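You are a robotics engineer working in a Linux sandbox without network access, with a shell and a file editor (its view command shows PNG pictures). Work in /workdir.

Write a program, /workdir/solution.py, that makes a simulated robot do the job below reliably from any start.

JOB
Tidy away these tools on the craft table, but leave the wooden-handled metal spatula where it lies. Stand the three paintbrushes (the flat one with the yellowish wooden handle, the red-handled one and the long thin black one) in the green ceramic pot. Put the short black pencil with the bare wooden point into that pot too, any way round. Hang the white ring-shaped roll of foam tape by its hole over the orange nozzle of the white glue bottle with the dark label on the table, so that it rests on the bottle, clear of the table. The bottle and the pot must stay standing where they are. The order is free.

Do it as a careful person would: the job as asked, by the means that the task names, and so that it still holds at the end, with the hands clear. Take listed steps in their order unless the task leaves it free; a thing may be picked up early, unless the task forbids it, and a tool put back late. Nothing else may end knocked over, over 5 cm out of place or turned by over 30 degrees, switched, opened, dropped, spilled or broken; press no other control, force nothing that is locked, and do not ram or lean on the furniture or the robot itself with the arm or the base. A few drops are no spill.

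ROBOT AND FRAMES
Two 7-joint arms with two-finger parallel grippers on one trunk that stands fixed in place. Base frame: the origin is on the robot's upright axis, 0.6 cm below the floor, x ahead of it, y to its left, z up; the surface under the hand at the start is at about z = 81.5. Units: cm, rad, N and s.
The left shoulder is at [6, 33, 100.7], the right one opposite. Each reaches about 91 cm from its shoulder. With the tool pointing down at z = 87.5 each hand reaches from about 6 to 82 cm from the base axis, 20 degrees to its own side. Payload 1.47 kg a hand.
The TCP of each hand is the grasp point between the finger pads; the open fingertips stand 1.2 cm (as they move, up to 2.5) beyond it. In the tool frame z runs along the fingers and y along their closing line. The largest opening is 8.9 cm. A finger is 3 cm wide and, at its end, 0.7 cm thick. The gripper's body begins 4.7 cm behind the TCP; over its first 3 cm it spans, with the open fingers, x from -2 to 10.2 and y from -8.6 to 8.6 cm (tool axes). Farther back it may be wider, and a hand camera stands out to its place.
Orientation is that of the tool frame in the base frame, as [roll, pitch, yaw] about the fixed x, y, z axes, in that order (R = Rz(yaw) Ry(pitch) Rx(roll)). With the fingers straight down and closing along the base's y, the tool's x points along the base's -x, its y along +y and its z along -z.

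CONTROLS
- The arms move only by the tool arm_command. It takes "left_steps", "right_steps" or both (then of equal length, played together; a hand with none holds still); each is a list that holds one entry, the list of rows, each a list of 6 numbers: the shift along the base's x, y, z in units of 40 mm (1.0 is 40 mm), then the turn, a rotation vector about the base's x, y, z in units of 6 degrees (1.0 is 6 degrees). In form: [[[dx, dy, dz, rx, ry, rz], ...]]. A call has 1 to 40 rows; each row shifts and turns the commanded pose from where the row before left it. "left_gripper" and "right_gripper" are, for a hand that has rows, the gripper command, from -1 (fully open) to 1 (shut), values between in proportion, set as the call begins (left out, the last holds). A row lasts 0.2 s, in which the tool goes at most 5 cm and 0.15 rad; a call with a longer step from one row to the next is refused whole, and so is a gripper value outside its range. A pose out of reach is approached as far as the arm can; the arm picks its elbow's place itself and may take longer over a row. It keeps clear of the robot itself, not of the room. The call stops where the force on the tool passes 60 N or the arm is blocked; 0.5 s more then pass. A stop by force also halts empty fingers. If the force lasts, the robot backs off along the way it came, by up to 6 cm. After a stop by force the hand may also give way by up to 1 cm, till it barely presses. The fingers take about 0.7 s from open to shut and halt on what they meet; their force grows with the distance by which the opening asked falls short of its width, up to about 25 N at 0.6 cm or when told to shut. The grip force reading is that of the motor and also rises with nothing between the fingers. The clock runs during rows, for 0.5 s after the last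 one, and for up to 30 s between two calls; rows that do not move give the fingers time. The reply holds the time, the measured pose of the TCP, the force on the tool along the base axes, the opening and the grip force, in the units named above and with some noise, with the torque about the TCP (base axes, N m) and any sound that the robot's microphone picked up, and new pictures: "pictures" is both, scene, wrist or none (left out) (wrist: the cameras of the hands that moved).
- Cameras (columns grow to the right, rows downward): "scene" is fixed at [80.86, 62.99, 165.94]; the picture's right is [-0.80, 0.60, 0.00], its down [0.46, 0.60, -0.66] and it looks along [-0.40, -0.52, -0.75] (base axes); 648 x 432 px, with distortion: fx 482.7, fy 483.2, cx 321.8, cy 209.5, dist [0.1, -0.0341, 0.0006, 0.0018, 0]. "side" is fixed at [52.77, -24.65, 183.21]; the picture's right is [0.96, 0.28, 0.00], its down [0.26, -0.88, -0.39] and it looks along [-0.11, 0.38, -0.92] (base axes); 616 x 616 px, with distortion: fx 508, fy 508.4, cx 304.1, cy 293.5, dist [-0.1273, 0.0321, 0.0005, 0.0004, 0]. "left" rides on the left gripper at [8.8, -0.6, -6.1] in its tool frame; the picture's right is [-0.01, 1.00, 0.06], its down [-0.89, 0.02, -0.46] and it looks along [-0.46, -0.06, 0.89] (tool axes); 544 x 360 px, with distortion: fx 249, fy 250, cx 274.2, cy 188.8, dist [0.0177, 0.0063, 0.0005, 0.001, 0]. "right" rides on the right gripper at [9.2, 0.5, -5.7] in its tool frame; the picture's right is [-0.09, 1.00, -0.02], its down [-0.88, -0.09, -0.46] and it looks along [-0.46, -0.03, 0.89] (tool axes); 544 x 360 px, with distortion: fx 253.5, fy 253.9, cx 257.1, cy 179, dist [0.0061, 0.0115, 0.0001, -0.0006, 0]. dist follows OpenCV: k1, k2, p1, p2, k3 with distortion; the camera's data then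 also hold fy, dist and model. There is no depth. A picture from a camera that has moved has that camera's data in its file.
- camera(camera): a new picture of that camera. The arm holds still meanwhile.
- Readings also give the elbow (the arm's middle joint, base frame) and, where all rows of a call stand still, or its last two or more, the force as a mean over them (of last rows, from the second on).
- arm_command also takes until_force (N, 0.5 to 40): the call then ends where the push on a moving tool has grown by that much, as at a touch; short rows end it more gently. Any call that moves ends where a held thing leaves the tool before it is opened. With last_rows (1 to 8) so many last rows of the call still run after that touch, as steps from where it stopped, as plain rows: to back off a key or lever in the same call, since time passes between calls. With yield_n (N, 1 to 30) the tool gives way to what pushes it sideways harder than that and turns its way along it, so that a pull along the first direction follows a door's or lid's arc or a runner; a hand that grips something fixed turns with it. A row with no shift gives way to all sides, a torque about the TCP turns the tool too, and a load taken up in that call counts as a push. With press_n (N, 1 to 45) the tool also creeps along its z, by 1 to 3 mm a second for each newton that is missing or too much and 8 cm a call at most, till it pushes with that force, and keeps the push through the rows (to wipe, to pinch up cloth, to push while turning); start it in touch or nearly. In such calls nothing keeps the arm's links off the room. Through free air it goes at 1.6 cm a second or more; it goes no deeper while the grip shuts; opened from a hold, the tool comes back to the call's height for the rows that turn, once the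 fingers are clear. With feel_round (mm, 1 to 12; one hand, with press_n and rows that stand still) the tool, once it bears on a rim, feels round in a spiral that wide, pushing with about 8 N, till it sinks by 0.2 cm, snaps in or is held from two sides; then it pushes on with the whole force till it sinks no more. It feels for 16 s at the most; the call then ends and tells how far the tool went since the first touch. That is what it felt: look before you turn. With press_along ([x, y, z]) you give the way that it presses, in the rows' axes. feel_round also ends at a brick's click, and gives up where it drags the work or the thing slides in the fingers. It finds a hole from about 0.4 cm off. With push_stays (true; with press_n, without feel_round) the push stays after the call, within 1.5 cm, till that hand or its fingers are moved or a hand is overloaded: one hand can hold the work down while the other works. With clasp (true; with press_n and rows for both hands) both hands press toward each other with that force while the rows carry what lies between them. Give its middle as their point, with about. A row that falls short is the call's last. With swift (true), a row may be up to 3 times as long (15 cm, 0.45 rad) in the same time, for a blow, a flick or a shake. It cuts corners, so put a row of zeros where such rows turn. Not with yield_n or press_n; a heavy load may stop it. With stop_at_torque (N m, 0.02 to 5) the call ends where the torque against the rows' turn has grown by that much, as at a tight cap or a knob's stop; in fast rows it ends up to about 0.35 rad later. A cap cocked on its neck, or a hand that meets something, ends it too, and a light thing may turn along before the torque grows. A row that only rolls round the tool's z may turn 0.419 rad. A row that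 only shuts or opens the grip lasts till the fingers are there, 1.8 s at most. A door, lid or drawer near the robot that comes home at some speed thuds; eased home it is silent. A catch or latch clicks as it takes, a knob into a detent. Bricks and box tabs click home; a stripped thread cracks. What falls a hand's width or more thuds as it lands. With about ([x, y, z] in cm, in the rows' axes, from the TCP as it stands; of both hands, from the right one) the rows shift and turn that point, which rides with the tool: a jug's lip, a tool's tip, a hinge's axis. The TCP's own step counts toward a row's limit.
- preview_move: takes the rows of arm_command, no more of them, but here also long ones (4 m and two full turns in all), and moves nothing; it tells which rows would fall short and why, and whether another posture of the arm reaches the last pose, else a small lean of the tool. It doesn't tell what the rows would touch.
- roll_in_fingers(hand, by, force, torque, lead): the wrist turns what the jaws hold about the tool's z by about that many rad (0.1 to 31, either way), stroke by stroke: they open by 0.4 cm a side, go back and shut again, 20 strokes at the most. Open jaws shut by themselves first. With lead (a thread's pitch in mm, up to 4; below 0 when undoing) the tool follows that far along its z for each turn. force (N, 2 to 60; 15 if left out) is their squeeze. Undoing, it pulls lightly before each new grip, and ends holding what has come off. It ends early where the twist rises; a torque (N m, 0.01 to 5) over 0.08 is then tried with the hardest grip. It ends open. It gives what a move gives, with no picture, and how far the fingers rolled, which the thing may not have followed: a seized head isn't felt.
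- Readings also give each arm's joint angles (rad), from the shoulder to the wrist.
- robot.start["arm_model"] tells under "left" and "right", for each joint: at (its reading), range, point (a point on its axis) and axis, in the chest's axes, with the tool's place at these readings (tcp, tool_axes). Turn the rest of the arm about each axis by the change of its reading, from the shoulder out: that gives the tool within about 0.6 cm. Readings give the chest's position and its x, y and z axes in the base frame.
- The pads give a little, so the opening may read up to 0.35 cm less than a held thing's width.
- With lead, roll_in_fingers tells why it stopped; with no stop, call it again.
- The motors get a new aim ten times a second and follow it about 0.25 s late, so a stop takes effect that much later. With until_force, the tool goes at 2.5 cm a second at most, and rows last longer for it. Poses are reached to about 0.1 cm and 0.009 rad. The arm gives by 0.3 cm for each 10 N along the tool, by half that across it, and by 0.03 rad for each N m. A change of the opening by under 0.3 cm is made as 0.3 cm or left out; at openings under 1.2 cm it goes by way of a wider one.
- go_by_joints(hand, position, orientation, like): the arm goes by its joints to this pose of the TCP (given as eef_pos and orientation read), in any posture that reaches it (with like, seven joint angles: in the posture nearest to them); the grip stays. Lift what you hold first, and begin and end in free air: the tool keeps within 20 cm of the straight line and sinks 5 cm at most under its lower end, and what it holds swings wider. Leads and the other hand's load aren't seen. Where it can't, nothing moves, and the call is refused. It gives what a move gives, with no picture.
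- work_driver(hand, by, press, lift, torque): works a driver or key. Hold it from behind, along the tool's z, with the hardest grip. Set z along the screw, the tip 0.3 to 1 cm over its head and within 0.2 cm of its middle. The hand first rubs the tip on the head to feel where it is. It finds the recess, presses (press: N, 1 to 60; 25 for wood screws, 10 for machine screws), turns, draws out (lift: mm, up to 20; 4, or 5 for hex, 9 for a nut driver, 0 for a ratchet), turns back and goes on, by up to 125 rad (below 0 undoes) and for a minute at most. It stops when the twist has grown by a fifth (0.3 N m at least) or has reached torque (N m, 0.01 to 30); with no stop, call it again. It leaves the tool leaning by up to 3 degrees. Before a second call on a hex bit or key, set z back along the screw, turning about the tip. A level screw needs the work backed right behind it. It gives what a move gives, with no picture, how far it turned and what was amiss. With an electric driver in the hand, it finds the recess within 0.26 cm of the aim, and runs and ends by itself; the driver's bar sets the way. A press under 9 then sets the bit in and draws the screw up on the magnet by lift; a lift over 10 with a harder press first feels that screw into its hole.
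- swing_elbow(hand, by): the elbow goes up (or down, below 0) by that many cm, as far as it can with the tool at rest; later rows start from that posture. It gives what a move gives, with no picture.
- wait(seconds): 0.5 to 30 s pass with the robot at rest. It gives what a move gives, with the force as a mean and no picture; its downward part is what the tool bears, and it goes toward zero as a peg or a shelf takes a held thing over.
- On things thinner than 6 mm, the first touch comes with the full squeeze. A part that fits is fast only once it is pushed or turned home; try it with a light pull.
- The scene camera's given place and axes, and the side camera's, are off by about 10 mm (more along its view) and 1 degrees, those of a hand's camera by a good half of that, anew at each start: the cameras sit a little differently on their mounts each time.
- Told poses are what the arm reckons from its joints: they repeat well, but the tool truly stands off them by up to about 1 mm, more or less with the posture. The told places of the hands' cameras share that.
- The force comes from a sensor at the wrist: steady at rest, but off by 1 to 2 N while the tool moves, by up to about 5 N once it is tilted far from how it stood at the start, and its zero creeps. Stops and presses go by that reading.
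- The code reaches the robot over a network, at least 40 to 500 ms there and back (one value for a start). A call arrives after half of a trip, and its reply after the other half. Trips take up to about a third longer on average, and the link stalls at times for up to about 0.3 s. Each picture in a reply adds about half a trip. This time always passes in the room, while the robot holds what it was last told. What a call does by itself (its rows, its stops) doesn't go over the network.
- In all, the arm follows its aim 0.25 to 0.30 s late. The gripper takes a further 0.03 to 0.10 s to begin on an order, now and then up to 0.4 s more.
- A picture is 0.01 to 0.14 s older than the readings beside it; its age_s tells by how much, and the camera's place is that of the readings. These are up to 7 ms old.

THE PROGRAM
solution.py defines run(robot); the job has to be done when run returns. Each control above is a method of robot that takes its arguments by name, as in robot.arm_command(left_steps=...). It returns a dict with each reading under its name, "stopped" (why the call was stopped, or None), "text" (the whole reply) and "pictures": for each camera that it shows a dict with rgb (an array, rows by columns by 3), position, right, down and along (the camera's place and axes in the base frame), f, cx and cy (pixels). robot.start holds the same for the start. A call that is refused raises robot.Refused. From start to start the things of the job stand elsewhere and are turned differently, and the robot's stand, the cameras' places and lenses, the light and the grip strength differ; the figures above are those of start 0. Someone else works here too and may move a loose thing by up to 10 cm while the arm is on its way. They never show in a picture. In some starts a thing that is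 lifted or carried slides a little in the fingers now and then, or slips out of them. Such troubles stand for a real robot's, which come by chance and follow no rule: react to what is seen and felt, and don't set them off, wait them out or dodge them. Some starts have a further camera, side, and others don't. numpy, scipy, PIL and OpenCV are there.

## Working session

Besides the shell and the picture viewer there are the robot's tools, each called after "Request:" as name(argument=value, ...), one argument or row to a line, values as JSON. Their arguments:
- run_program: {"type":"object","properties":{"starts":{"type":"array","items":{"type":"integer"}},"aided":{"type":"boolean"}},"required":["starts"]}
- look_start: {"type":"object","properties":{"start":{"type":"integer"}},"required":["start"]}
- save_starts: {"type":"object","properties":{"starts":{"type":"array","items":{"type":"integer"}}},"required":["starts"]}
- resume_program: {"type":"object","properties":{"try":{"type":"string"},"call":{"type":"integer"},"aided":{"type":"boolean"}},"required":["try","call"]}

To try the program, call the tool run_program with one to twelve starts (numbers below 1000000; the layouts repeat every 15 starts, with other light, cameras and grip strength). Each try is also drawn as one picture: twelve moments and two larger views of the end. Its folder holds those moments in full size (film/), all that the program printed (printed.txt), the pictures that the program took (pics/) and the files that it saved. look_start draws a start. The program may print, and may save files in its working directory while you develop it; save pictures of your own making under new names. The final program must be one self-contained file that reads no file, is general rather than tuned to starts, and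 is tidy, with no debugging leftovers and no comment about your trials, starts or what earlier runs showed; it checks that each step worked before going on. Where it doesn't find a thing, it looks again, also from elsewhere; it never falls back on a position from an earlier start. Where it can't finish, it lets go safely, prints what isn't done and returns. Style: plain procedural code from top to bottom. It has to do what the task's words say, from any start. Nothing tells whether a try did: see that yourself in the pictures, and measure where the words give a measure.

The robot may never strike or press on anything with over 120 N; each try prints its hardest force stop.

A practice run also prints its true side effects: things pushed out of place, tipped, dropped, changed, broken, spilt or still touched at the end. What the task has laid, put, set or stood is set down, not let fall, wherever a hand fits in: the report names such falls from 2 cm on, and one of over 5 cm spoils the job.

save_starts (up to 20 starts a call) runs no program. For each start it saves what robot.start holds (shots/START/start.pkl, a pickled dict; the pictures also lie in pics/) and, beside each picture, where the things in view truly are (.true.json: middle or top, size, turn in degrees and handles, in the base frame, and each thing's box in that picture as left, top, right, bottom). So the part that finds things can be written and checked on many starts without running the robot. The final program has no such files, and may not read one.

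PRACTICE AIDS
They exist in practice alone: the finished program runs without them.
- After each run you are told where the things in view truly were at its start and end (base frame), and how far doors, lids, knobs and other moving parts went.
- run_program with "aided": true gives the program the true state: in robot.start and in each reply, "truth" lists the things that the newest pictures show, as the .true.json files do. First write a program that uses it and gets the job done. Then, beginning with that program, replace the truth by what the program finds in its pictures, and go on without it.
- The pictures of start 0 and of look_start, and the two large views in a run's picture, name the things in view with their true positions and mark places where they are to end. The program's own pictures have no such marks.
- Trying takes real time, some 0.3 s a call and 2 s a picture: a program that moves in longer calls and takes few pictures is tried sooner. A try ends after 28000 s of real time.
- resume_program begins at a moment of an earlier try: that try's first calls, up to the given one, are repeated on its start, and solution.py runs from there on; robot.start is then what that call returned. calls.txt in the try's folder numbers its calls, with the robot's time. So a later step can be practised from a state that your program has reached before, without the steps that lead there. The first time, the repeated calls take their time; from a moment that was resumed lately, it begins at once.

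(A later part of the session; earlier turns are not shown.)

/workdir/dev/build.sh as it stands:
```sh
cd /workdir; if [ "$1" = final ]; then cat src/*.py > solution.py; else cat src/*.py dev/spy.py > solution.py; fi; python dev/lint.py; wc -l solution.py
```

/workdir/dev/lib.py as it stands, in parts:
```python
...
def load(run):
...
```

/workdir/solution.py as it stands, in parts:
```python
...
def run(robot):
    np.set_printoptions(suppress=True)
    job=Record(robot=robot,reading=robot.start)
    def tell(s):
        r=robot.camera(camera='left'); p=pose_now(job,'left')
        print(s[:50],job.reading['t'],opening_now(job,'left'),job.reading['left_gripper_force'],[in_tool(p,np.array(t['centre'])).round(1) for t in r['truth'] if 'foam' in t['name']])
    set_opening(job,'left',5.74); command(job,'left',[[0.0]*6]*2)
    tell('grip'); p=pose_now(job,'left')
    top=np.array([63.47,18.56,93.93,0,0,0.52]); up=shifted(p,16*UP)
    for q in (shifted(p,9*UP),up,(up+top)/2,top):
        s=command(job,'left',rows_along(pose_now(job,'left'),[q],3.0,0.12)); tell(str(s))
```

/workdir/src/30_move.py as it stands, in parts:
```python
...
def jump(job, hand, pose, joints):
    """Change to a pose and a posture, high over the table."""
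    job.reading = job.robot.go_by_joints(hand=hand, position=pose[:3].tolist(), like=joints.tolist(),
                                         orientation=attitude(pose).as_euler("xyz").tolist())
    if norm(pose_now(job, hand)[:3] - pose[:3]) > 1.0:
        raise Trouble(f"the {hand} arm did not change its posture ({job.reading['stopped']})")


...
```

Request:
resume_program(
  try="034_start197",
  call=61,
  aided=true,
)

```text
start 197: the program ran to its end; ended at 132 s after 11 calls; force stops 0; side effects: foam tape is still touched; picture: runs/042_start197/film.png
truly, at the start (base frame, cm): paste spatula middle [76.6, 2.5, 72.4], turned -152.0 degrees; flat paintbrush middle [37.6, -29.7, 72.1], turned 83.0 degrees; brush pot middle [55.5, -29.1, 76.1], turned -24.0 degrees; soft dusting brush middle [62.4, -21.5, 72.2], turned 84.0 degrees; fine paintbrush middle [74.7, 8.0, 72.0], turned 18.0 degrees; black pencil middle [42.9, -13.5, 72.0], turned 96.0 degrees; foam tape roll middle [58.6, 7.2, 72.1], turned -153.0 degrees; glue bottle middle [63.5, 18.6, 79.2], turned -162.0 degrees
truly, at the end (base frame, cm): paste spatula middle [76.6, 2.5, 72.4], turned -152.0 degrees; flat paintbrush middle [37.6, -29.7, 72.1], turned 83.0 degrees; brush pot middle [55.5, -29.1, 76.1], turned -24.0 degrees; soft dusting brush middle [62.4, -21.5, 72.2], turned 84.0 degrees; fine paintbrush middle [74.7, 8.0, 72.0], turned 18.0 degrees; black pencil middle [42.9, -13.5, 72.0], turned 96.0 degrees; foam tape roll middle [63.4, 18.6, 91.9], turned -145.0 degrees; glue bottle middle [63.5, 18.6, 79.2], turned -162.0 degrees; clear wrapper middle [69.0, 10.5, 72.2], its own corners [[65.9, 11.0, 71.7], [66.4, 8.7, 71.7], [72.1, 10.5,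 71.7], [71.7, 12.0, 71.8]], 71% lying open; Christmas frame middle [81.5, 23.4, 73.0], turned -91.0 degrees; paper deer cutout middle [75.4, 38.9, 71.8], turned 18.0 degrees; paper leaf middle [71.9, 41.7, 71.7], turned 53.0 degrees; frosted paper sprig middle [73.4, 40.9, 71.7], turned 40.0 degrees; paper leaf middle [78.4, 40.3, 71.8], turned -134.0 degrees; fox card middle [70.5, 44.1, 71.8], turned -1.0 degrees; paper leaf sprig middle [81.1, 39.4, 71.7], turned -74.0 degrees
grip 124.2 5.92 5.3 [array([0.1, 0. , 2. ])]
None 126.0 5.92 5.0 [array([0.1, 0.1, 2. ])]
None 128.0 5.89 4.8 [array([0. , 0. , 2.1])]
None 129.9 5.89 5.1 [array([ 0. , -0. ,  2.1])]
None 131.8 5.89 4.7 [array([ 0. , -0.1,  2. ])]
```

```bash
cd /workdir && sed -i "s/set_opening(job,'left',5.74); command/set_opening(job,'left',5.1); command/" solution.py && grep -n "set_opening(job,'left'" solution.py
```

```text
497:    set_opening(job,'left',5.1); command(job,'left',[[0.0]*6]*2)
```

Request:
resume_program(
  try="034_start197",
  call=58,
  aided=true,
)

```text
start 197: the program ran to its end; ended at 129 s after 11 calls; force stops 0; side effects: foam tape was dropped, not set down; picture: runs/043_start197/film.png
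truly, at the start (base frame, cm): paste spatula middle [76.6, 2.5, 72.4], turned -152.0 degrees; flat paintbrush middle [37.6, -29.7, 72.1], turned 83.0 degrees; brush pot middle [55.5, -29.1, 76.1], turned -24.0 degrees; soft dusting brush middle [62.4, -21.5, 72.2], turned 84.0 degrees; fine paintbrush middle [74.7, 8.0, 72.0], turned 18.0 degrees; black pencil middle [42.9, -13.5, 72.0], turned 96.0 degrees; foam tape roll middle [58.6, 7.2, 72.1], turned -153.0 degrees; glue bottle middle [63.5, 18.6, 79.2], turned -162.0 degrees
truly, at the end (base frame, cm): paste spatula middle [76.6, 2.5, 72.4], turned -152.0 degrees; flat paintbrush middle [37.6, -29.7, 72.1], turned 83.0 degrees; brush pot middle [55.5, -29.1, 76.1], turned -24.0 degrees; soft dusting brush middle [62.4, -21.5, 72.2], turned 84.0 degrees; fine paintbrush middle [74.7, 8.0, 72.0], turned 18.0 degrees; black pencil middle [42.9, -13.5, 72.0], turned 96.0 degrees; foam tape roll middle [61.1, 12.8, 72.1], turned -129.0 degrees; glue bottle middle [63.5, 18.6, 79.2], turned -162.0 degrees; clear wrapper middle [69.0, 10.5, 72.2], its own corners [[65.9, 11.0, 71.7], [66.4, 8.7, 71.7], [72.1, 10.5, 71.7], [71.7, 12.0, 71.8]], 71% lying open; Christmas frame middle [81.5, 23.4, 73.0], turned -91.0 degrees; small sorting dish middle [71.1, -11.0, 72.9], turned -122.0 degrees; paper deer cutout middle [75.4, 38.9, 71.8], turned 18.0 degrees; paper leaf middle [71.9, 41.7, 71.7], turned 53.0 degrees; holly leaf middle [90.5, 5.0, 71.9], turned -96.0 degrees; frosted paper sprig middle [73.4, 40.9, 71.7], turned 40.0 degrees; snow paint jar lid middle [79.9, -15.9, 77.5], turned -135.0 degrees
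grip 120.6 5.47 10.0 [array([-0. ,  0. ,  2.1])]
None 123.0 5.4 9.8 [array([-0. ,  0. ,  2.1])]
None 125.0 5.4 10.2 [array([ 0. , -0. ,  2.1])]
None 126.9 5.4 10.4 [array([ 0.1, -0.1,  6.3])]
stopped in row 1 (left hand): the held thing left  128.1 4.97 0.0 [array([-0.4,  0.4, 20.2])]
```

```bash
cd /workdir && sh dev/build.sh final && cmp solution.py dev/final_039.py && echo same && wc -l solution.py && sed -n 1,60p solution.py
```

```text
1518 solution.py
same
1518 solution.py
"""Tidy the craft table: pencil and brushes into the pot, tape ring onto the glue bottle.

Lengths are in cm, angles in rad, all in the base frame. A pose is
[x, y, z, roll, pitch, yaw]: at zero roll and pitch the fingers point down, yaw is the side
on which the hand's camera sits, and a pitch below zero points the fingers toward that side.
"""
import itertools
from collections import Counter
from contextlib import suppress
from types import SimpleNamespace as Record

import cv2
import numpy as np
from scipy import ndimage
from scipy.optimize import least_squares, minimize
from scipy.spatial.transform import Rotation

PI = np.pi
UP = np.array([0.0, 0.0, 1.0])
SIDE = {"left": 1, "right": -1}
OTHER = {"left": "right", "right": "left"}
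FINGERS_DOWN = Rotation.from_rotvec([PI, 0.0, 0.0])

FULL_OPENING = 8.89
FINGER_HALF_WIDTH = 1.5
CAMERA_PLACE = (9.0, 0.0, -6.0)
CAMERA_DOWN = -0.47       # pitch at which a hand's camera looks straight down
TRAVEL_HEIGHT = 32.0      # an empty hand travels this high over the table
CLUTTER_HEIGHT = 3.5      # room to leave over other things that lie about
HOVER = 9.0               # height over a grasp for the last look
WORKSPACE = (20.0, -55.0), (94.0, 58.0)
MOST_TRIES = 80
MOST_SETBACKS = 12        # with any one thing

# From where the left hand looks over the table (x, y, height, pitch, yaw), the high views first.
SURVEY = [(40, 44, 35, -0.47, 0.0), (58, 40, 33, -0.47, 0.0), (46, 26, 35, -0.47, 0.0),
          (38, 8, 25, -0.47, -0.9), (54, 6, 25, -0.47, 0.0), (72, 8, 25, -0.55, 0.0),
          (62, 30, 25, -0.47, 0.0), (56, 16, 25, 0.1, 0.0), (42, 28, 25, -0.47, 1.57)]

NAMES = {"ring": "the foam tape", "pencil": "the pencil", "fine": "the thin black brush",
         "flat": "the flat brush", "red": "the red brush"}

# Tints against the blue-grey table top, as logs of red over green and of green over blue.
BLACK, STEEL, WHITE, BARE_WOOD = (0.03, 0.065), (0.035, 0.08), (0.03, 0.12), (0.08, 0.16)
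YELLOW, RED, BROWN = (0.18, 0.42), (0.54, 0.06), (0.18, 0.21)
ORANGE, BEIGE, GREEN = (0.24, 0.5), (0.08, 0.19), (-0.16, 0.21)
UNSEEN = 0.15             # likeness of what cannot be made out
LEAST_LIKENESS = {"ring": 0.66, "pencil": 0.68, "fine": 0.52, "flat": 0.5, "red": 0.5}

# Lengths of the rods as multiples of the pot's height; their parts as (from, to, width, tone)
# and their yellowest spot, in shares of the length from the end that goes into the pot.
RODS = {
    "pencil": Record(length=0.956, width=0.7, spot=0.12, parts=[
        (0.04, 0.18, 0.6, BARE_WOOD), (0.18, 0.6, 0.7, BLACK), (0.6, 1.0, 0.7, BLACK)]),
    "fine": Record(length=1.894, width=0.6, spot=0.945, parts=[
        (0.0, 0.4, 0.5, BLACK), (0.4, 0.775, 0.6, BLACK),
        (0.775, 0.9, 0.5, STEEL), (0.9, 1.0, 0.6, BROWN)]),
    "flat": Record(length=2.0, width=0.9, spot=0.95, parts=[
        (0.0, 0.4, 0.8, YELLOW), (0.4, 0.78, 0.9, YELLOW),
        (0.79, 0.89, 0.9, STEEL), (0.9, 1.0, 1.4, ORANGE)]),
```

Request:
run_program(
  starts=[7001,7002,7003,7004,7005,7006,7007,7008,7009,7010,7011,7012],
)

```text
start 7001: the program ran to its end; ended at 485 s after 266 calls; force stops 0; side effects: none; picture: runs/044_start7001/film.png
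truly, at the start (base frame, cm): paste spatula middle [79.2, 1.7, 83.6], turned -151.0 degrees; flat paintbrush middle [63.2, -29.3, 83.3], turned -96.0 degrees; brush pot middle [43.8, -2.3, 87.9], turned -18.0 degrees; soft dusting brush middle [52.8, -25.9, 83.4], turned 34.0 degrees; fine paintbrush middle [77.0, 7.8, 83.2], turned 18.0 degrees; black pencil middle [40.2, -24.2, 83.2], turned 77.0 degrees; foam tape roll middle [52.2, 11.3, 83.3], turned 49.0 degrees; glue bottle middle [58.0, 21.8, 91.8], turned 123.0 degrees
truly, at the end (base frame, cm): paste spatula middle [79.2, 1.7, 83.6], turned -151.0 degrees; flat paintbrush middle [45.5, -4.1, 92.3], turned -28.0 degrees; brush pot middle [43.8, -2.2, 87.9], turned -18.0 degrees; soft dusting brush middle [43.8, -0.5, 91.4], turned 105.0 degrees; fine paintbrush middle [46.2, -2.6, 91.9], turned 24.0 degrees; black pencil middle [43.9, -1.2, 87.3], turned 167.0 degrees; foam tape roll middle [58.0, 21.8, 94.3], turned 54.0 degrees; glue bottle middle [58.0, 21.8, 91.8], turned 123.0 degrees
Setback with the flat brush: it seems to have moved.
All is put away.

start 7002: the program ran to its end; ended at 606 s after 292 calls; force stops 0; side effects: none; picture: runs/044_start7002/film.png
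truly, at the start (base frame, cm): paste spatula middle [77.7, 4.6, 74.8], turned -153.0 degrees; flat paintbrush middle [61.9, -23.8, 74.6], turned -95.0 degrees; brush pot middle [44.1, -4.3, 78.6], turned 97.0 degrees; soft dusting brush middle [40.7, -18.5, 74.6], turned 6.0 degrees; fine paintbrush middle [75.9, 10.2, 74.4], turned 17.0 degrees; black pencil middle [40.6, -30.5, 74.5], turned -32.0 degrees; foam tape roll middle [56.3, 1.2, 74.5], turned -102.0 degrees; glue bottle middle [62.7, 19.6, 81.9], turned 74.0 degrees
truly, at the end (base frame, cm): paste spatula middle [77.7, 4.6, 74.8], turned -153.0 degrees; flat paintbrush middle [45.7, -3.7, 82.8], turned -7.0 degrees; brush pot middle [44.1, -4.3, 78.6], turned 97.0 degrees; soft dusting brush middle [45.6, -4.5, 81.7], turned -4.0 degrees; fine paintbrush middle [45.7, -5.5, 82.0], turned -9.0 degrees; black pencil middle [44.7, -4.5, 78.0], turned -94.0 degrees; foam tape roll middle [62.8, 19.7, 84.2], turned -99.0 degrees; glue bottle middle [62.7, 19.7, 81.9], turned 73.0 degrees
Setback with the pencil: it seems to have moved.
All is put away.

start 7003: the program ran to its end; ended at 671 s after 309 calls; force stops 0; side effects: none; picture: runs/044_start7003/film.png
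truly, at the start (base frame, cm): paste spatula middle [77.4, 4.2, 74.6], turned -150.0 degrees; flat paintbrush middle [66.1, -22.8, 74.3], turned -76.0 degrees; brush pot middle [38.5, -4.0, 78.4], turned 168.0 degrees; soft dusting brush middle [50.9, -21.5, 74.4], turned -39.0 degrees; fine paintbrush middle [75.3, 9.6, 74.2], turned 20.0 degrees; black pencil middle [47.1, -2.4, 74.2], turned -19.0 degrees; foam tape roll middle [49.8, 16.0, 74.3], turned 31.0 degrees; glue bottle middle [54.7, 34.9, 82.1], turned 180.0 degrees
truly, at the end (base frame, cm): paste spatula middle [77.4, 4.2, 74.6], turned -150.0 degrees; flat paintbrush middle [38.5, -1.8, 82.4], turned 121.0 degrees; brush pot middle [38.5, -4.0, 78.4], turned 168.0 degrees; soft dusting brush middle [37.2, -4.9, 81.5], turned -137.0 degrees; fine paintbrush middle [39.3, -2.7, 82.1], turned 95.0 degrees; black pencil middle [37.8, -4.3, 77.8], turned -80.0 degrees; foam tape roll middle [54.7, 34.9, 84.4], turned 62.0 degrees; glue bottle middle [54.7, 34.9, 82.1], turned 180.0 degrees
Setback with the red brush: it seems to have moved.
All is put away.

start 7004: the program ran to its end; ended at 578 s after 292 calls; force stops 0; side effects: none; picture: runs/044_start7004/film.png
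truly, at the start (base frame, cm): paste spatula middle [71.3, 11.8, 73.3], turned -144.0 degrees; flat paintbrush middle [61.0, -17.7, 73.1], turned -87.0 degrees; brush pot middle [50.0, -2.2, 77.0], turned 103.0 degrees; soft dusting brush middle [47.1, -26.8, 73.2], turned 139.0 degrees; fine paintbrush middle [68.8, 16.9, 72.9], turned 25.0 degrees; black pencil middle [51.7, -16.1, 73.0], turned -18.0 degrees; foam tape roll middle [44.9, 12.3, 73.0], turned 108.0 degrees; glue bottle middle [55.0, 18.7, 80.5], turned 59.0 degrees; sponge middle [70.9, -23.8, 74.1]; paper hat cutout middle [60.0, 61.9, 72.7], turned 74.0 degrees; sponge water bowl middle [85.0, -28.1, 74.6], turned -106.0 degrees; greeting card middle [59.9, 79.5, 72.7], turned -82.0 degrees; plywood sledge shape middle [63.6, 57.7, 72.9], turned 72.0 degrees; paper poinsettia middle [63.9, 58.0, 72.7], turned 65.0 degrees; snow paint jar lid middle [77.0, -5.9, 77.9], turned -128.0 degrees; paper poinsettia middle [65.4, 59.5, 72.7], turned -12.0 degrees
truly, at the end (base frame, cm): paste spatula middle [71.3, 11.8, 73.3], turned -144.0 degrees; flat paintbrush middle [52.1, -2.1, 80.7], turned 0.0 degrees; brush pot middle [50.1, -2.0, 77.0], turned 103.0 degrees; soft dusting brush middle [51.5, -3.0, 80.2], turned -1.0 degrees; fine paintbrush middle [51.8, -1.3, 80.4], turned 0.0 degrees; black pencil middle [50.9, -2.2, 76.5], turned -92.0 degrees; foam tape roll middle [55.1, 18.6, 82.7], turned 141.0 degrees; glue bottle middle [55.0, 18.7, 80.5], turned 59.0 degrees; fox card middle [56.0, 45.5, 72.7], turned 133.0 degrees
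Setback with the red brush: it seems to have moved.
All is put away.

start 7005: the program ran to its end; ended at 717 s after 343 calls; force stops 0; side effects: none; picture: runs/044_start7005/film.png
truly, at the start (base frame, cm): paste spatula middle [74.7, 19.0, 82.3], turned -140.0 degrees; flat paintbrush middle [38.5, -9.3, 81.9], turned 84.0 degrees; brush pot middle [57.5, -11.4, 86.4], turned 96.0 degrees; soft dusting brush middle [67.4, -13.7, 82.0], turned 102.0 degrees; fine paintbrush middle [71.4, 24.5, 81.8], turned 30.0 degrees; black pencil middle [54.6, 9.4, 81.8], turned -113.0 degrees; foam tape roll middle [47.6, 17.5, 81.9], turned 48.0 degrees; glue bottle middle [49.9, 43.0, 90.0], turned -149.0 degrees
truly, at the end (base frame, cm): paste spatula middle [74.7, 19.0, 82.3], turned -140.0 degrees; flat paintbrush middle [59.2, -13.2, 90.9], turned -10.0 degrees; brush pot middle [57.4, -11.4, 86.4], turned 96.0 degrees; soft dusting brush middle [58.4, -10.0, 89.8], turned 69.0 degrees; fine paintbrush middle [58.5, -12.3, 90.4], turned -17.0 degrees; black pencil middle [57.5, -10.6, 85.7], turned 162.0 degrees; foam tape roll middle [49.9, 43.1, 92.4], turned 110.0 degrees; glue bottle middle [50.0, 43.0, 90.0], turned -149.0 degrees; paper hat cutout middle [53.4, 64.0, 81.6], turned 142.0 degrees; fox card middle [57.3, 60.2, 81.5], turned -34.0 degrees
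Setback with the flat brush: it seems to have moved.
Setback with the thin black brush: it slipped in the fingers.
All is put away.

start 7006: the program ran to its end; ended at 562 s after 288 calls; force stops 0; side effects: none; picture: runs/044_start7006/film.png
truly, at the start (base frame, cm): paste spatula middle [79.8, -0.8, 84.9], turned -153.0 degrees; flat paintbrush middle [38.5, -24.8, 84.6], turned 79.0 degrees; brush pot middle [38.9, 4.4, 89.2], turned 42.0 degrees; soft dusting brush middle [64.4, -32.8, 84.7], turned 87.0 degrees; fine paintbrush middle [77.9, 5.5, 84.5], turned 16.0 degrees; black pencil middle [61.9, -7.9, 84.5], turned 96.0 degrees; foam tape roll middle [53.0, -2.6, 84.6], turned 151.0 degrees; glue bottle middle [62.1, 10.0, 93.4], turned -74.0 degrees
truly, at the end (base frame, cm): paste spatula middle [79.8, -0.8, 84.9], turned -153.0 degrees; flat paintbrush middle [39.9, 6.6, 93.6], turned 61.0 degrees; brush pot middle [39.0, 4.4, 89.2], turned 42.0 degrees; soft dusting brush middle [38.5, 6.5, 93.0], turned 63.0 degrees; fine paintbrush middle [40.7, 5.8, 93.0], turned 57.0 degrees; black pencil middle [39.1, 5.1, 88.5], turned 157.0 degrees; foam tape roll middle [62.1, 9.9, 96.0], turned 153.0 degrees; glue bottle middle [62.1, 10.0, 93.4], turned -74.0 degrees
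Setback with the red brush: it seems to have moved.
All is put away.

start 7007: the program ran to its end; ended at 608 s after 268 calls; force stops 0; side effects: none; picture: runs/044_start7007/film.png
truly, at the start (base frame, cm): paste spatula middle [76.6, 2.5, 72.4], turned -152.0 degrees; flat paintbrush middle [37.6, -29.7, 72.1], turned 83.0 degrees; brush pot middle [55.5, -29.1, 76.1], turned -24.0 degrees; soft dusting brush middle [62.4, -21.5, 72.2], turned 84.0 degrees; fine paintbrush middle [74.7, 8.0, 72.0], turned 18.0 degrees; black pencil middle [42.9, -13.5, 72.0], turned 96.0 degrees; foam tape roll middle [58.6, 7.2, 72.1], turned -153.0 degrees; glue bottle middle [63.5, 18.6, 79.2], turned -162.0 degrees
truly, at the end (base frame, cm): paste spatula middle [76.6, 2.5, 72.4], turned -152.0 degrees; flat paintbrush middle [55.8, -27.0, 79.9], turned 68.0 degrees; brush pot middle [55.5, -29.1, 76.1], turned -24.0 degrees; soft dusting brush middle [56.4, -28.0, 79.2], turned 69.0 degrees; fine paintbrush middle [55.0, -27.0, 79.6], turned 69.0 degrees; black pencil middle [56.0, -28.4, 75.6], turned 136.0 degrees; foam tape roll middle [63.6, 18.7, 81.4], turned -144.0 degrees; glue bottle middle [63.5, 18.6, 79.2], turned -162.0 degrees
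All is put away.

start 7008: the program ran to its end; ended at 484 s after 267 calls; force stops 0; side effects: none; picture: runs/044_start7008/film.png
truly, at the start (base frame, cm): paste spatula middle [76.5, -2.3, 85.9], turned -153.0 degrees; flat paintbrush middle [42.4, -34.7, 85.6], turned 77.0 degrees; brush pot middle [47.1, -7.2, 90.3], turned 143.0 degrees; soft dusting brush middle [60.1, -31.0, 85.7], turned -80.0 degrees; fine paintbrush middle [74.5, 4.0, 85.5], turned 16.0 degrees; black pencil middle [33.6, 1.2, 85.5], turned 4.0 degrees; foam tape roll middle [36.4, 11.4, 85.6], turned 0.0 degrees; glue bottle middle [49.2, 11.7, 94.1], turned -35.0 degrees; clear wrapper middle [68.1, 7.2, 85.7], its own corners [[64.6, 8.2, 85.2], [64.9, 5.6, 85.2], [71.6, 7.2, 85.2], [71.5, 8.5, 85.2]], 70% lying open
truly, at the end (base frame, cm): paste spatula middle [76.5, -2.3, 85.9], turned -153.0 degrees; flat paintbrush middle [46.9, -4.7, 94.7], turned 74.0 degrees; brush pot middle [47.1, -7.2, 90.3], turned 143.0 degrees; soft dusting brush middle [47.9, -5.9, 94.0], turned 83.0 degrees; fine paintbrush middle [47.0, -6.0, 94.7], turned 81.0 degrees; black pencil middle [46.9, -6.6, 89.5], turned -178.0 degrees; foam tape roll middle [49.2, 11.7, 96.6], turned -14.0 degrees; glue bottle middle [49.2, 11.7, 94.1], turned -35.0 degrees
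All is put away.

start 7009: the program ran to its end; ended at 522 s after 269 calls; force stops 0; side effects: none; picture: runs/044_start7009/film.png
truly, at the start (base frame, cm): paste spatula middle [72.7, -0.8, 75.7], turned -152.0 degrees; flat paintbrush middle [59.2, -30.4, 75.4], turned -82.0 degrees; brush pot middle [55.5, -4.8, 79.6], turned -22.0 degrees; soft dusting brush middle [37.4, -19.1, 75.5], turned -22.0 degrees; fine paintbrush middle [70.7, 4.9, 75.3], turned 18.0 degrees; black pencil middle [36.7, 8.8, 75.3], turned -172.0 degrees; foam tape roll middle [37.5, -2.8, 75.4], turned -179.0 degrees; glue bottle middle [46.3, 13.0, 83.0], turned 4.0 degrees
truly, at the end (base frame, cm): paste spatula middle [72.7, -0.8, 75.7], turned -152.0 degrees; flat paintbrush middle [57.3, -3.4, 83.7], turned 5.0 degrees; brush pot middle [55.5, -4.8, 79.6], turned -22.0 degrees; soft dusting brush middle [57.0, -4.5, 82.8], turned 4.0 degrees; fine paintbrush middle [57.4, -5.7, 83.1], turned 6.0 degrees; black pencil middle [55.4, -5.2, 78.9], turned -171.0 degrees; foam tape roll middle [46.4, 12.9, 85.3], turned -179.0 degrees; glue bottle middle [46.4, 13.0, 83.0], turned 4.0 degrees
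All is put away.

start 7010: the program ran to its end; ended at 499 s after 269 calls; force stops 0; side effects: none; picture: runs/044_start7010/film.png
truly, at the start (base frame, cm): paste spatula middle [84.6, 5.2, 80.7], turned -149.0 degrees; flat paintbrush middle [57.9, -19.6, 80.4], turned -109.0 degrees; brush pot middle [57.0, -5.0, 84.9], turned 170.0 degrees; soft dusting brush middle [71.9, -23.9, 80.5], turned -67.0 degrees; fine paintbrush middle [82.4, 11.1, 80.3], turned 20.0 degrees; black pencil middle [41.9, -18.4, 80.3], turned 106.0 degrees; foam tape roll middle [50.4, 3.1, 80.4], turned 92.0 degrees; glue bottle middle [53.7, 14.0, 88.3], turned -162.0 degrees
truly, at the end (base frame, cm): paste spatula middle [84.6, 5.2, 80.7], turned -149.0 degrees; flat paintbrush middle [59.3, -5.4, 89.1], turned 4.0 degrees; brush pot middle [57.0, -5.0, 84.9], turned 170.0 degrees; soft dusting brush middle [58.7, -4.2, 88.3], turned -1.0 degrees; fine paintbrush middle [59.1, -6.3, 88.8], turned 5.0 degrees; black pencil middle [56.9, -5.1, 84.1], turned 176.0 degrees; foam tape roll middle [53.6, 14.1, 90.7], turned 98.0 degrees; glue bottle middle [53.7, 14.0, 88.3], turned -162.0 degrees
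All is put away.

start 7011: the program ran to its end; ended at 506 s after 271 calls; force stops 0; side effects: none; picture: runs/044_start7011/film.png
truly, at the start (base frame, cm): paste spatula middle [73.2, 10.5, 74.1], turned -146.0 degrees; flat paintbrush middle [62.6, -20.0, 73.8], turned -96.0 degrees; brush pot middle [48.0, -15.3, 77.9], turned 118.0 degrees; soft dusting brush middle [35.6, -16.3, 73.9], turned 60.0 degrees; fine paintbrush middle [70.8, 15.8, 73.7], turned 23.0 degrees; black pencil middle [52.3, 7.0, 73.7], turned 72.0 degrees; foam tape roll middle [40.1, 7.2, 73.8], turned 90.0 degrees; glue bottle middle [48.7, 20.7, 81.2], turned -167.0 degrees; clear wrapper middle [64.9, 17.7, 74.0], its own corners [[61.8, 18.5, 73.4], [62.5, 15.7, 73.8], [67.6, 18.5, 73.4], [67.2, 19.3, 75.1]], 73% lying open; sponge middle [71.9, -24.0, 74.9]
truly, at the end (base frame, cm): paste spatula middle [73.2, 10.5, 74.1], turned -146.0 degrees; flat paintbrush middle [50.4, -14.9, 82.2], turned -31.0 degrees; brush pot middle [48.0, -15.3, 77.9], turned 118.0 degrees; soft dusting brush middle [49.5, -15.7, 81.0], turned -20.0 degrees; fine paintbrush middle [49.3, -17.0, 81.4], turned -21.0 degrees; black pencil middle [48.7, -15.9, 77.9], turned 147.0 degrees; foam tape roll middle [48.8, 20.8, 83.4], turned 90.0 degrees; glue bottle middle [48.7, 20.7, 81.2], turned -167.0 degrees
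Setback with the pencil: it is not well in the fingers.
All is put away.

start 7012: the program ran to its end; ended at 479 s after 248 calls; force stops 0; side effects: none; picture: runs/044_start7012/film.png
truly, at the start (base frame, cm): paste spatula middle [76.1, 9.2, 74.8], turned -147.0 degrees; flat paintbrush middle [64.1, -20.0, 74.5], turned -87.0 degrees; brush pot middle [57.0, -1.9, 78.6], turned -90.0 degrees; soft dusting brush middle [48.4, -11.8, 74.6], turned 82.0 degrees; fine paintbrush middle [73.8, 14.6, 74.4], turned 23.0 degrees; black pencil middle [41.4, -13.4, 74.4], turned 62.0 degrees; foam tape roll middle [48.1, 7.8, 74.5], turned 164.0 degrees; glue bottle middle [49.5, 15.4, 82.1], turned 19.0 degrees; small sorting dish middle [68.7, -6.8, 75.3], turned -74.0 degrees
truly, at the end (base frame, cm): paste spatula middle [76.1, 9.2, 74.8], turned -147.0 degrees; flat paintbrush middle [58.0, 0.3, 82.9], turned 25.0 degrees; brush pot middle [57.0, -1.9, 78.6], turned -90.0 degrees; soft dusting brush middle [58.5, -1.3, 81.8], turned 40.0 degrees; fine paintbrush middle [57.8, -0.6, 82.3], turned 28.0 degrees; black pencil middle [56.9, -1.6, 78.0], turned -175.0 degrees; foam tape roll middle [49.5, 15.4, 84.4], turned 162.0 degrees; glue bottle middle [49.5, 15.4, 82.1], turned 19.0 degrees
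All is put away.
```

```bash
cd /workdir && ls runs/044_start7011 runs/044_start7011/film && ls runs/044_start7011/pics | tail -20 && cat runs/044_start7011/printed.txt runs/044_start7005/printed.txt && cmp solution.py dev/final_039.py && echo same
```

```text
runs/044_start7011:
calls.txt
film
film.png
pics
printed.txt
solution.py

runs/044_start7011/film:
00_0s.png
01_28s.png
02_49s.png
03_87s.png
04_112s.png
05_146s.png
06_173s.png
07_222s.png
08_276s.png
09_348s.png
10_413s.png
11_506s.png
288_left.json
288_left.png
292_right.json
292_right.png
294_right.json
294_right.png
296_right.json
296_right.png
298_right.json
298_right.png
300_right.json
300_right.png
302_right.json
302_right.png
304_right.json
304_right.png
307_right.json
307_right.png
309_right.json
309_right.png
Setback with the pencil: it is not well in the fingers.
All is put away.
Setback with the flat brush: it seems to have moved.
Setback with the thin black brush: it slipped in the fingers.
All is put away.
same
```

View /workdir/runs/044_start7011/film.png

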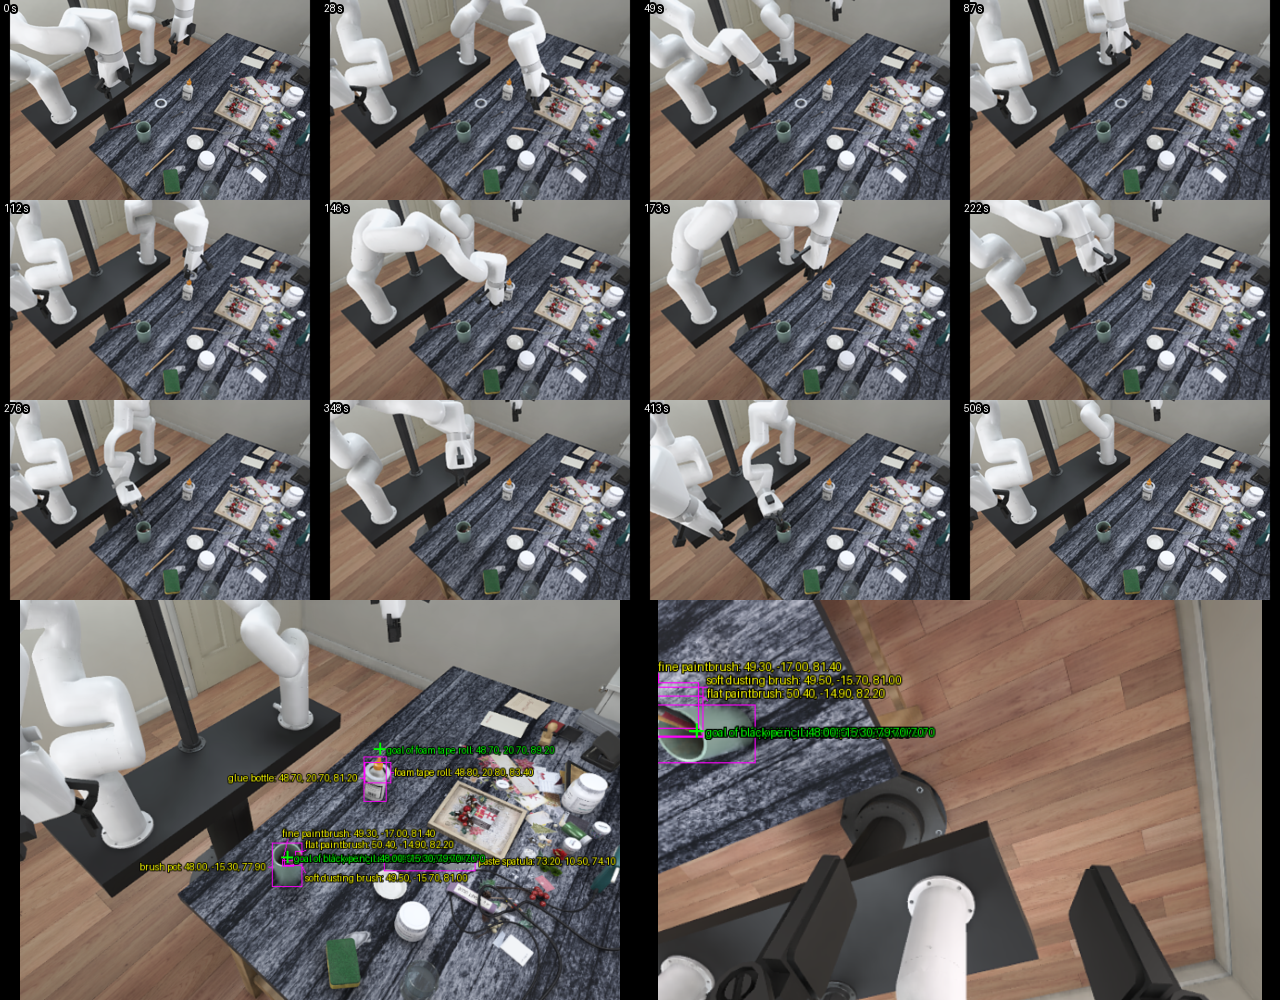

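```bash
cd /workdir && cat > /tmp/ends44.py <<'E'
import json,glob,numpy as np,cv2
T={7001:([43.8,-2.2,87.9],[58.0,21.8,91.8]),7002:([44.1,-4.3,78.6],[62.7,19.7,81.9]),7003:([38.5,-4.0,78.4],[54.7,34.9,82.1]),
7004:([50.1,-2.0,77.0],[55.0,18.7,80.5]),7005:([57.4,-11.4,86.4],[50.0,43.0,90.0]),7006:([39.0,4.4,89.2],[62.1,10.0,93.4]),
7007:([55.5,-29.1,76.1],[63.5,18.6,79.2]),7008:([47.1,-7.2,90.3],[49.2,11.7,94.1]),7009:([55.5,-4.8,79.6],[46.4,13.0,83.0]),
7010:([57.0,-5.0,84.9],[53.7,14.0,88.3]),7011:([48.0,-15.3,77.9],[48.7,20.7,81.2]),7012:([57.0,-1.9,78.6],[49.5,15.4,82.1])}
def crop(run,p,half):
    for j in sorted(glob.glob(run+'/pics/*.json'),reverse=True):
        if 'true' in j: continue
        c=json.load(open(j))
        d=np.array(p)-np.array(c['position']); z=d@np.array(c['along'])
        if z<5: continue
        f=c.get('f',c.get('fx'))
        u=c['cx']+f*(d@np.array(c['right']))/z; v=c['cy']+f*(d@np.array(c['down']))/z
        im=cv2.imread(j[:-5]+'.png'); r=f*half/z
        if r*0.6<u<im.shape[1]-r*0.6 and r*0.6<v<im.shape[0]-r*0.6:
            return cv2.resize(cv2.getRectSubPix(im,(int(2*r),int(2*r)),(float(u),float(v))),(210,210),interpolation=cv2.INTER_CUBIC),j.split('/')[-1][:-5]
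tiles=[]
for s,(pot,bot) in T.items():
    run=f'runs/044_start{s}'
    a,na=crop(run,np.add(pot,[0,0,4]),12); b,nb=crop(run,bot,11)
    cv2.putText(a,f'{s} {na}',(3,14),0,0.45,(0,255,255),1); cv2.putText(b,nb,(3,14),0,0.45,(0,255,255),1)
    tiles.append(np.hstack([a,b]))
cv2.imwrite('/tmp/ends44.png',np.vstack([np.hstack(tiles[i:i+3]) for i in range(0,12,3)]))
E
python3 /tmp/ends44.py && echo ok
```

```text
ok
```

View /tmp/ends44.png

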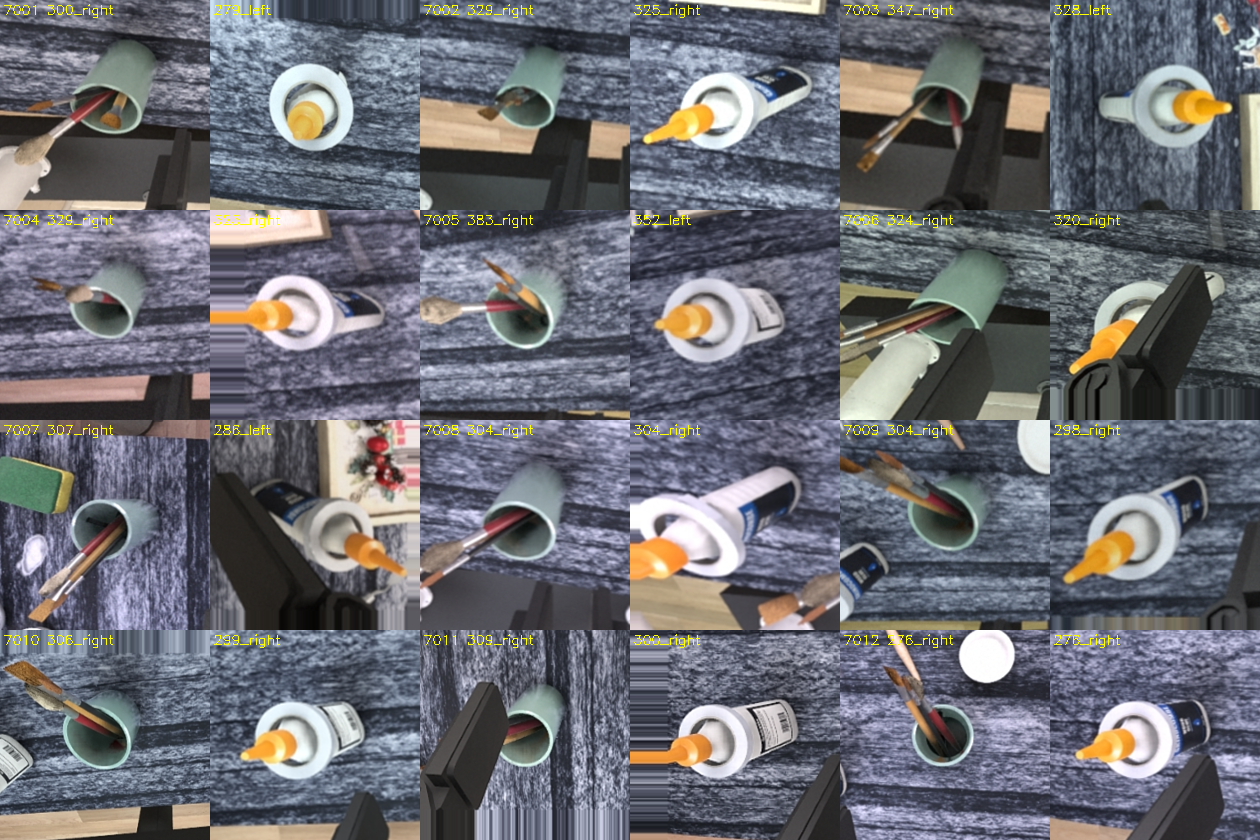

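```bash
cd /workdir && cmp solution.py runs/044_start7012/solution.py && cmp solution.py dev/final_039.py && echo same && grep -nE "open\(|pickle|imwrite|imread|truth|np\.load|np\.save" solution.py; grep -n "print(" solution.py; for d in runs/039_* runs/040_* runs/044_*; do if grep -qiE "slip|fallen|touch|not well|miss|lost|not done" $d/printed.txt; then echo "== $d"; cat $d/printed.txt; fi; done
```

```text
same
1462:            print(f"Found in its place, where it may have fallen: {NAMES[kind]}.")
1491:            print(f"Setback with {'the look over the table' if surveyed else NAMES[kind]}: {trouble}.")
1502:            print(f"Setback with clearing the {hand} hand: {trouble}.")
1518:    print("Not put away: " + ", ".join(undone) + "." if undone else "All is put away.")
== runs/039_start301
Setback with the foam tape: a finger met something above the table.
Setback with the foam tape: it slipped in the fingers.
Setback with the red brush: it slipped in the fingers.
All is put away.
== runs/039_start306
Setback with the foam tape: it slipped in the fingers.
Setback with the foam tape: it slipped in the fingers.
Setback with the red brush: it seems to have moved.
All is put away.
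== runs/039_start311
Setback with the foam tape: it slipped in the fingers.
Setback with the foam tape: it slipped in the fingers.
Found in its place, where it may have fallen: the foam tape.
All is put away.
== runs/040_start4517
Setback with the thin black brush: it slipped in the fingers.
All is put away.
== runs/040_start4518
Setback with the foam tape: it seems to have moved.
Setback with the red brush: it slipped in the fingers.
Found in its place, where it may have fallen: the red brush.
All is put away.
== runs/040_start4519
Setback with the red brush: it is not well in the fingers.
All is put away.
== runs/040_start4523
Setback with the foam tape: it seems to have moved.
Setback with the foam tape: it slipped in the fingers.
Found in its place, where it may have fallen: the foam tape.
Setback with the thin black brush: it slipped in the fingers.
All is put away.
== runs/044_start7005
Setback with the flat brush: it seems to have moved.
Setback with the thin black brush: it slipped in the fingers.
All is put away.
== runs/044_start7011
Setback with the pencil: it is not well in the fingers.
All is put away.
```

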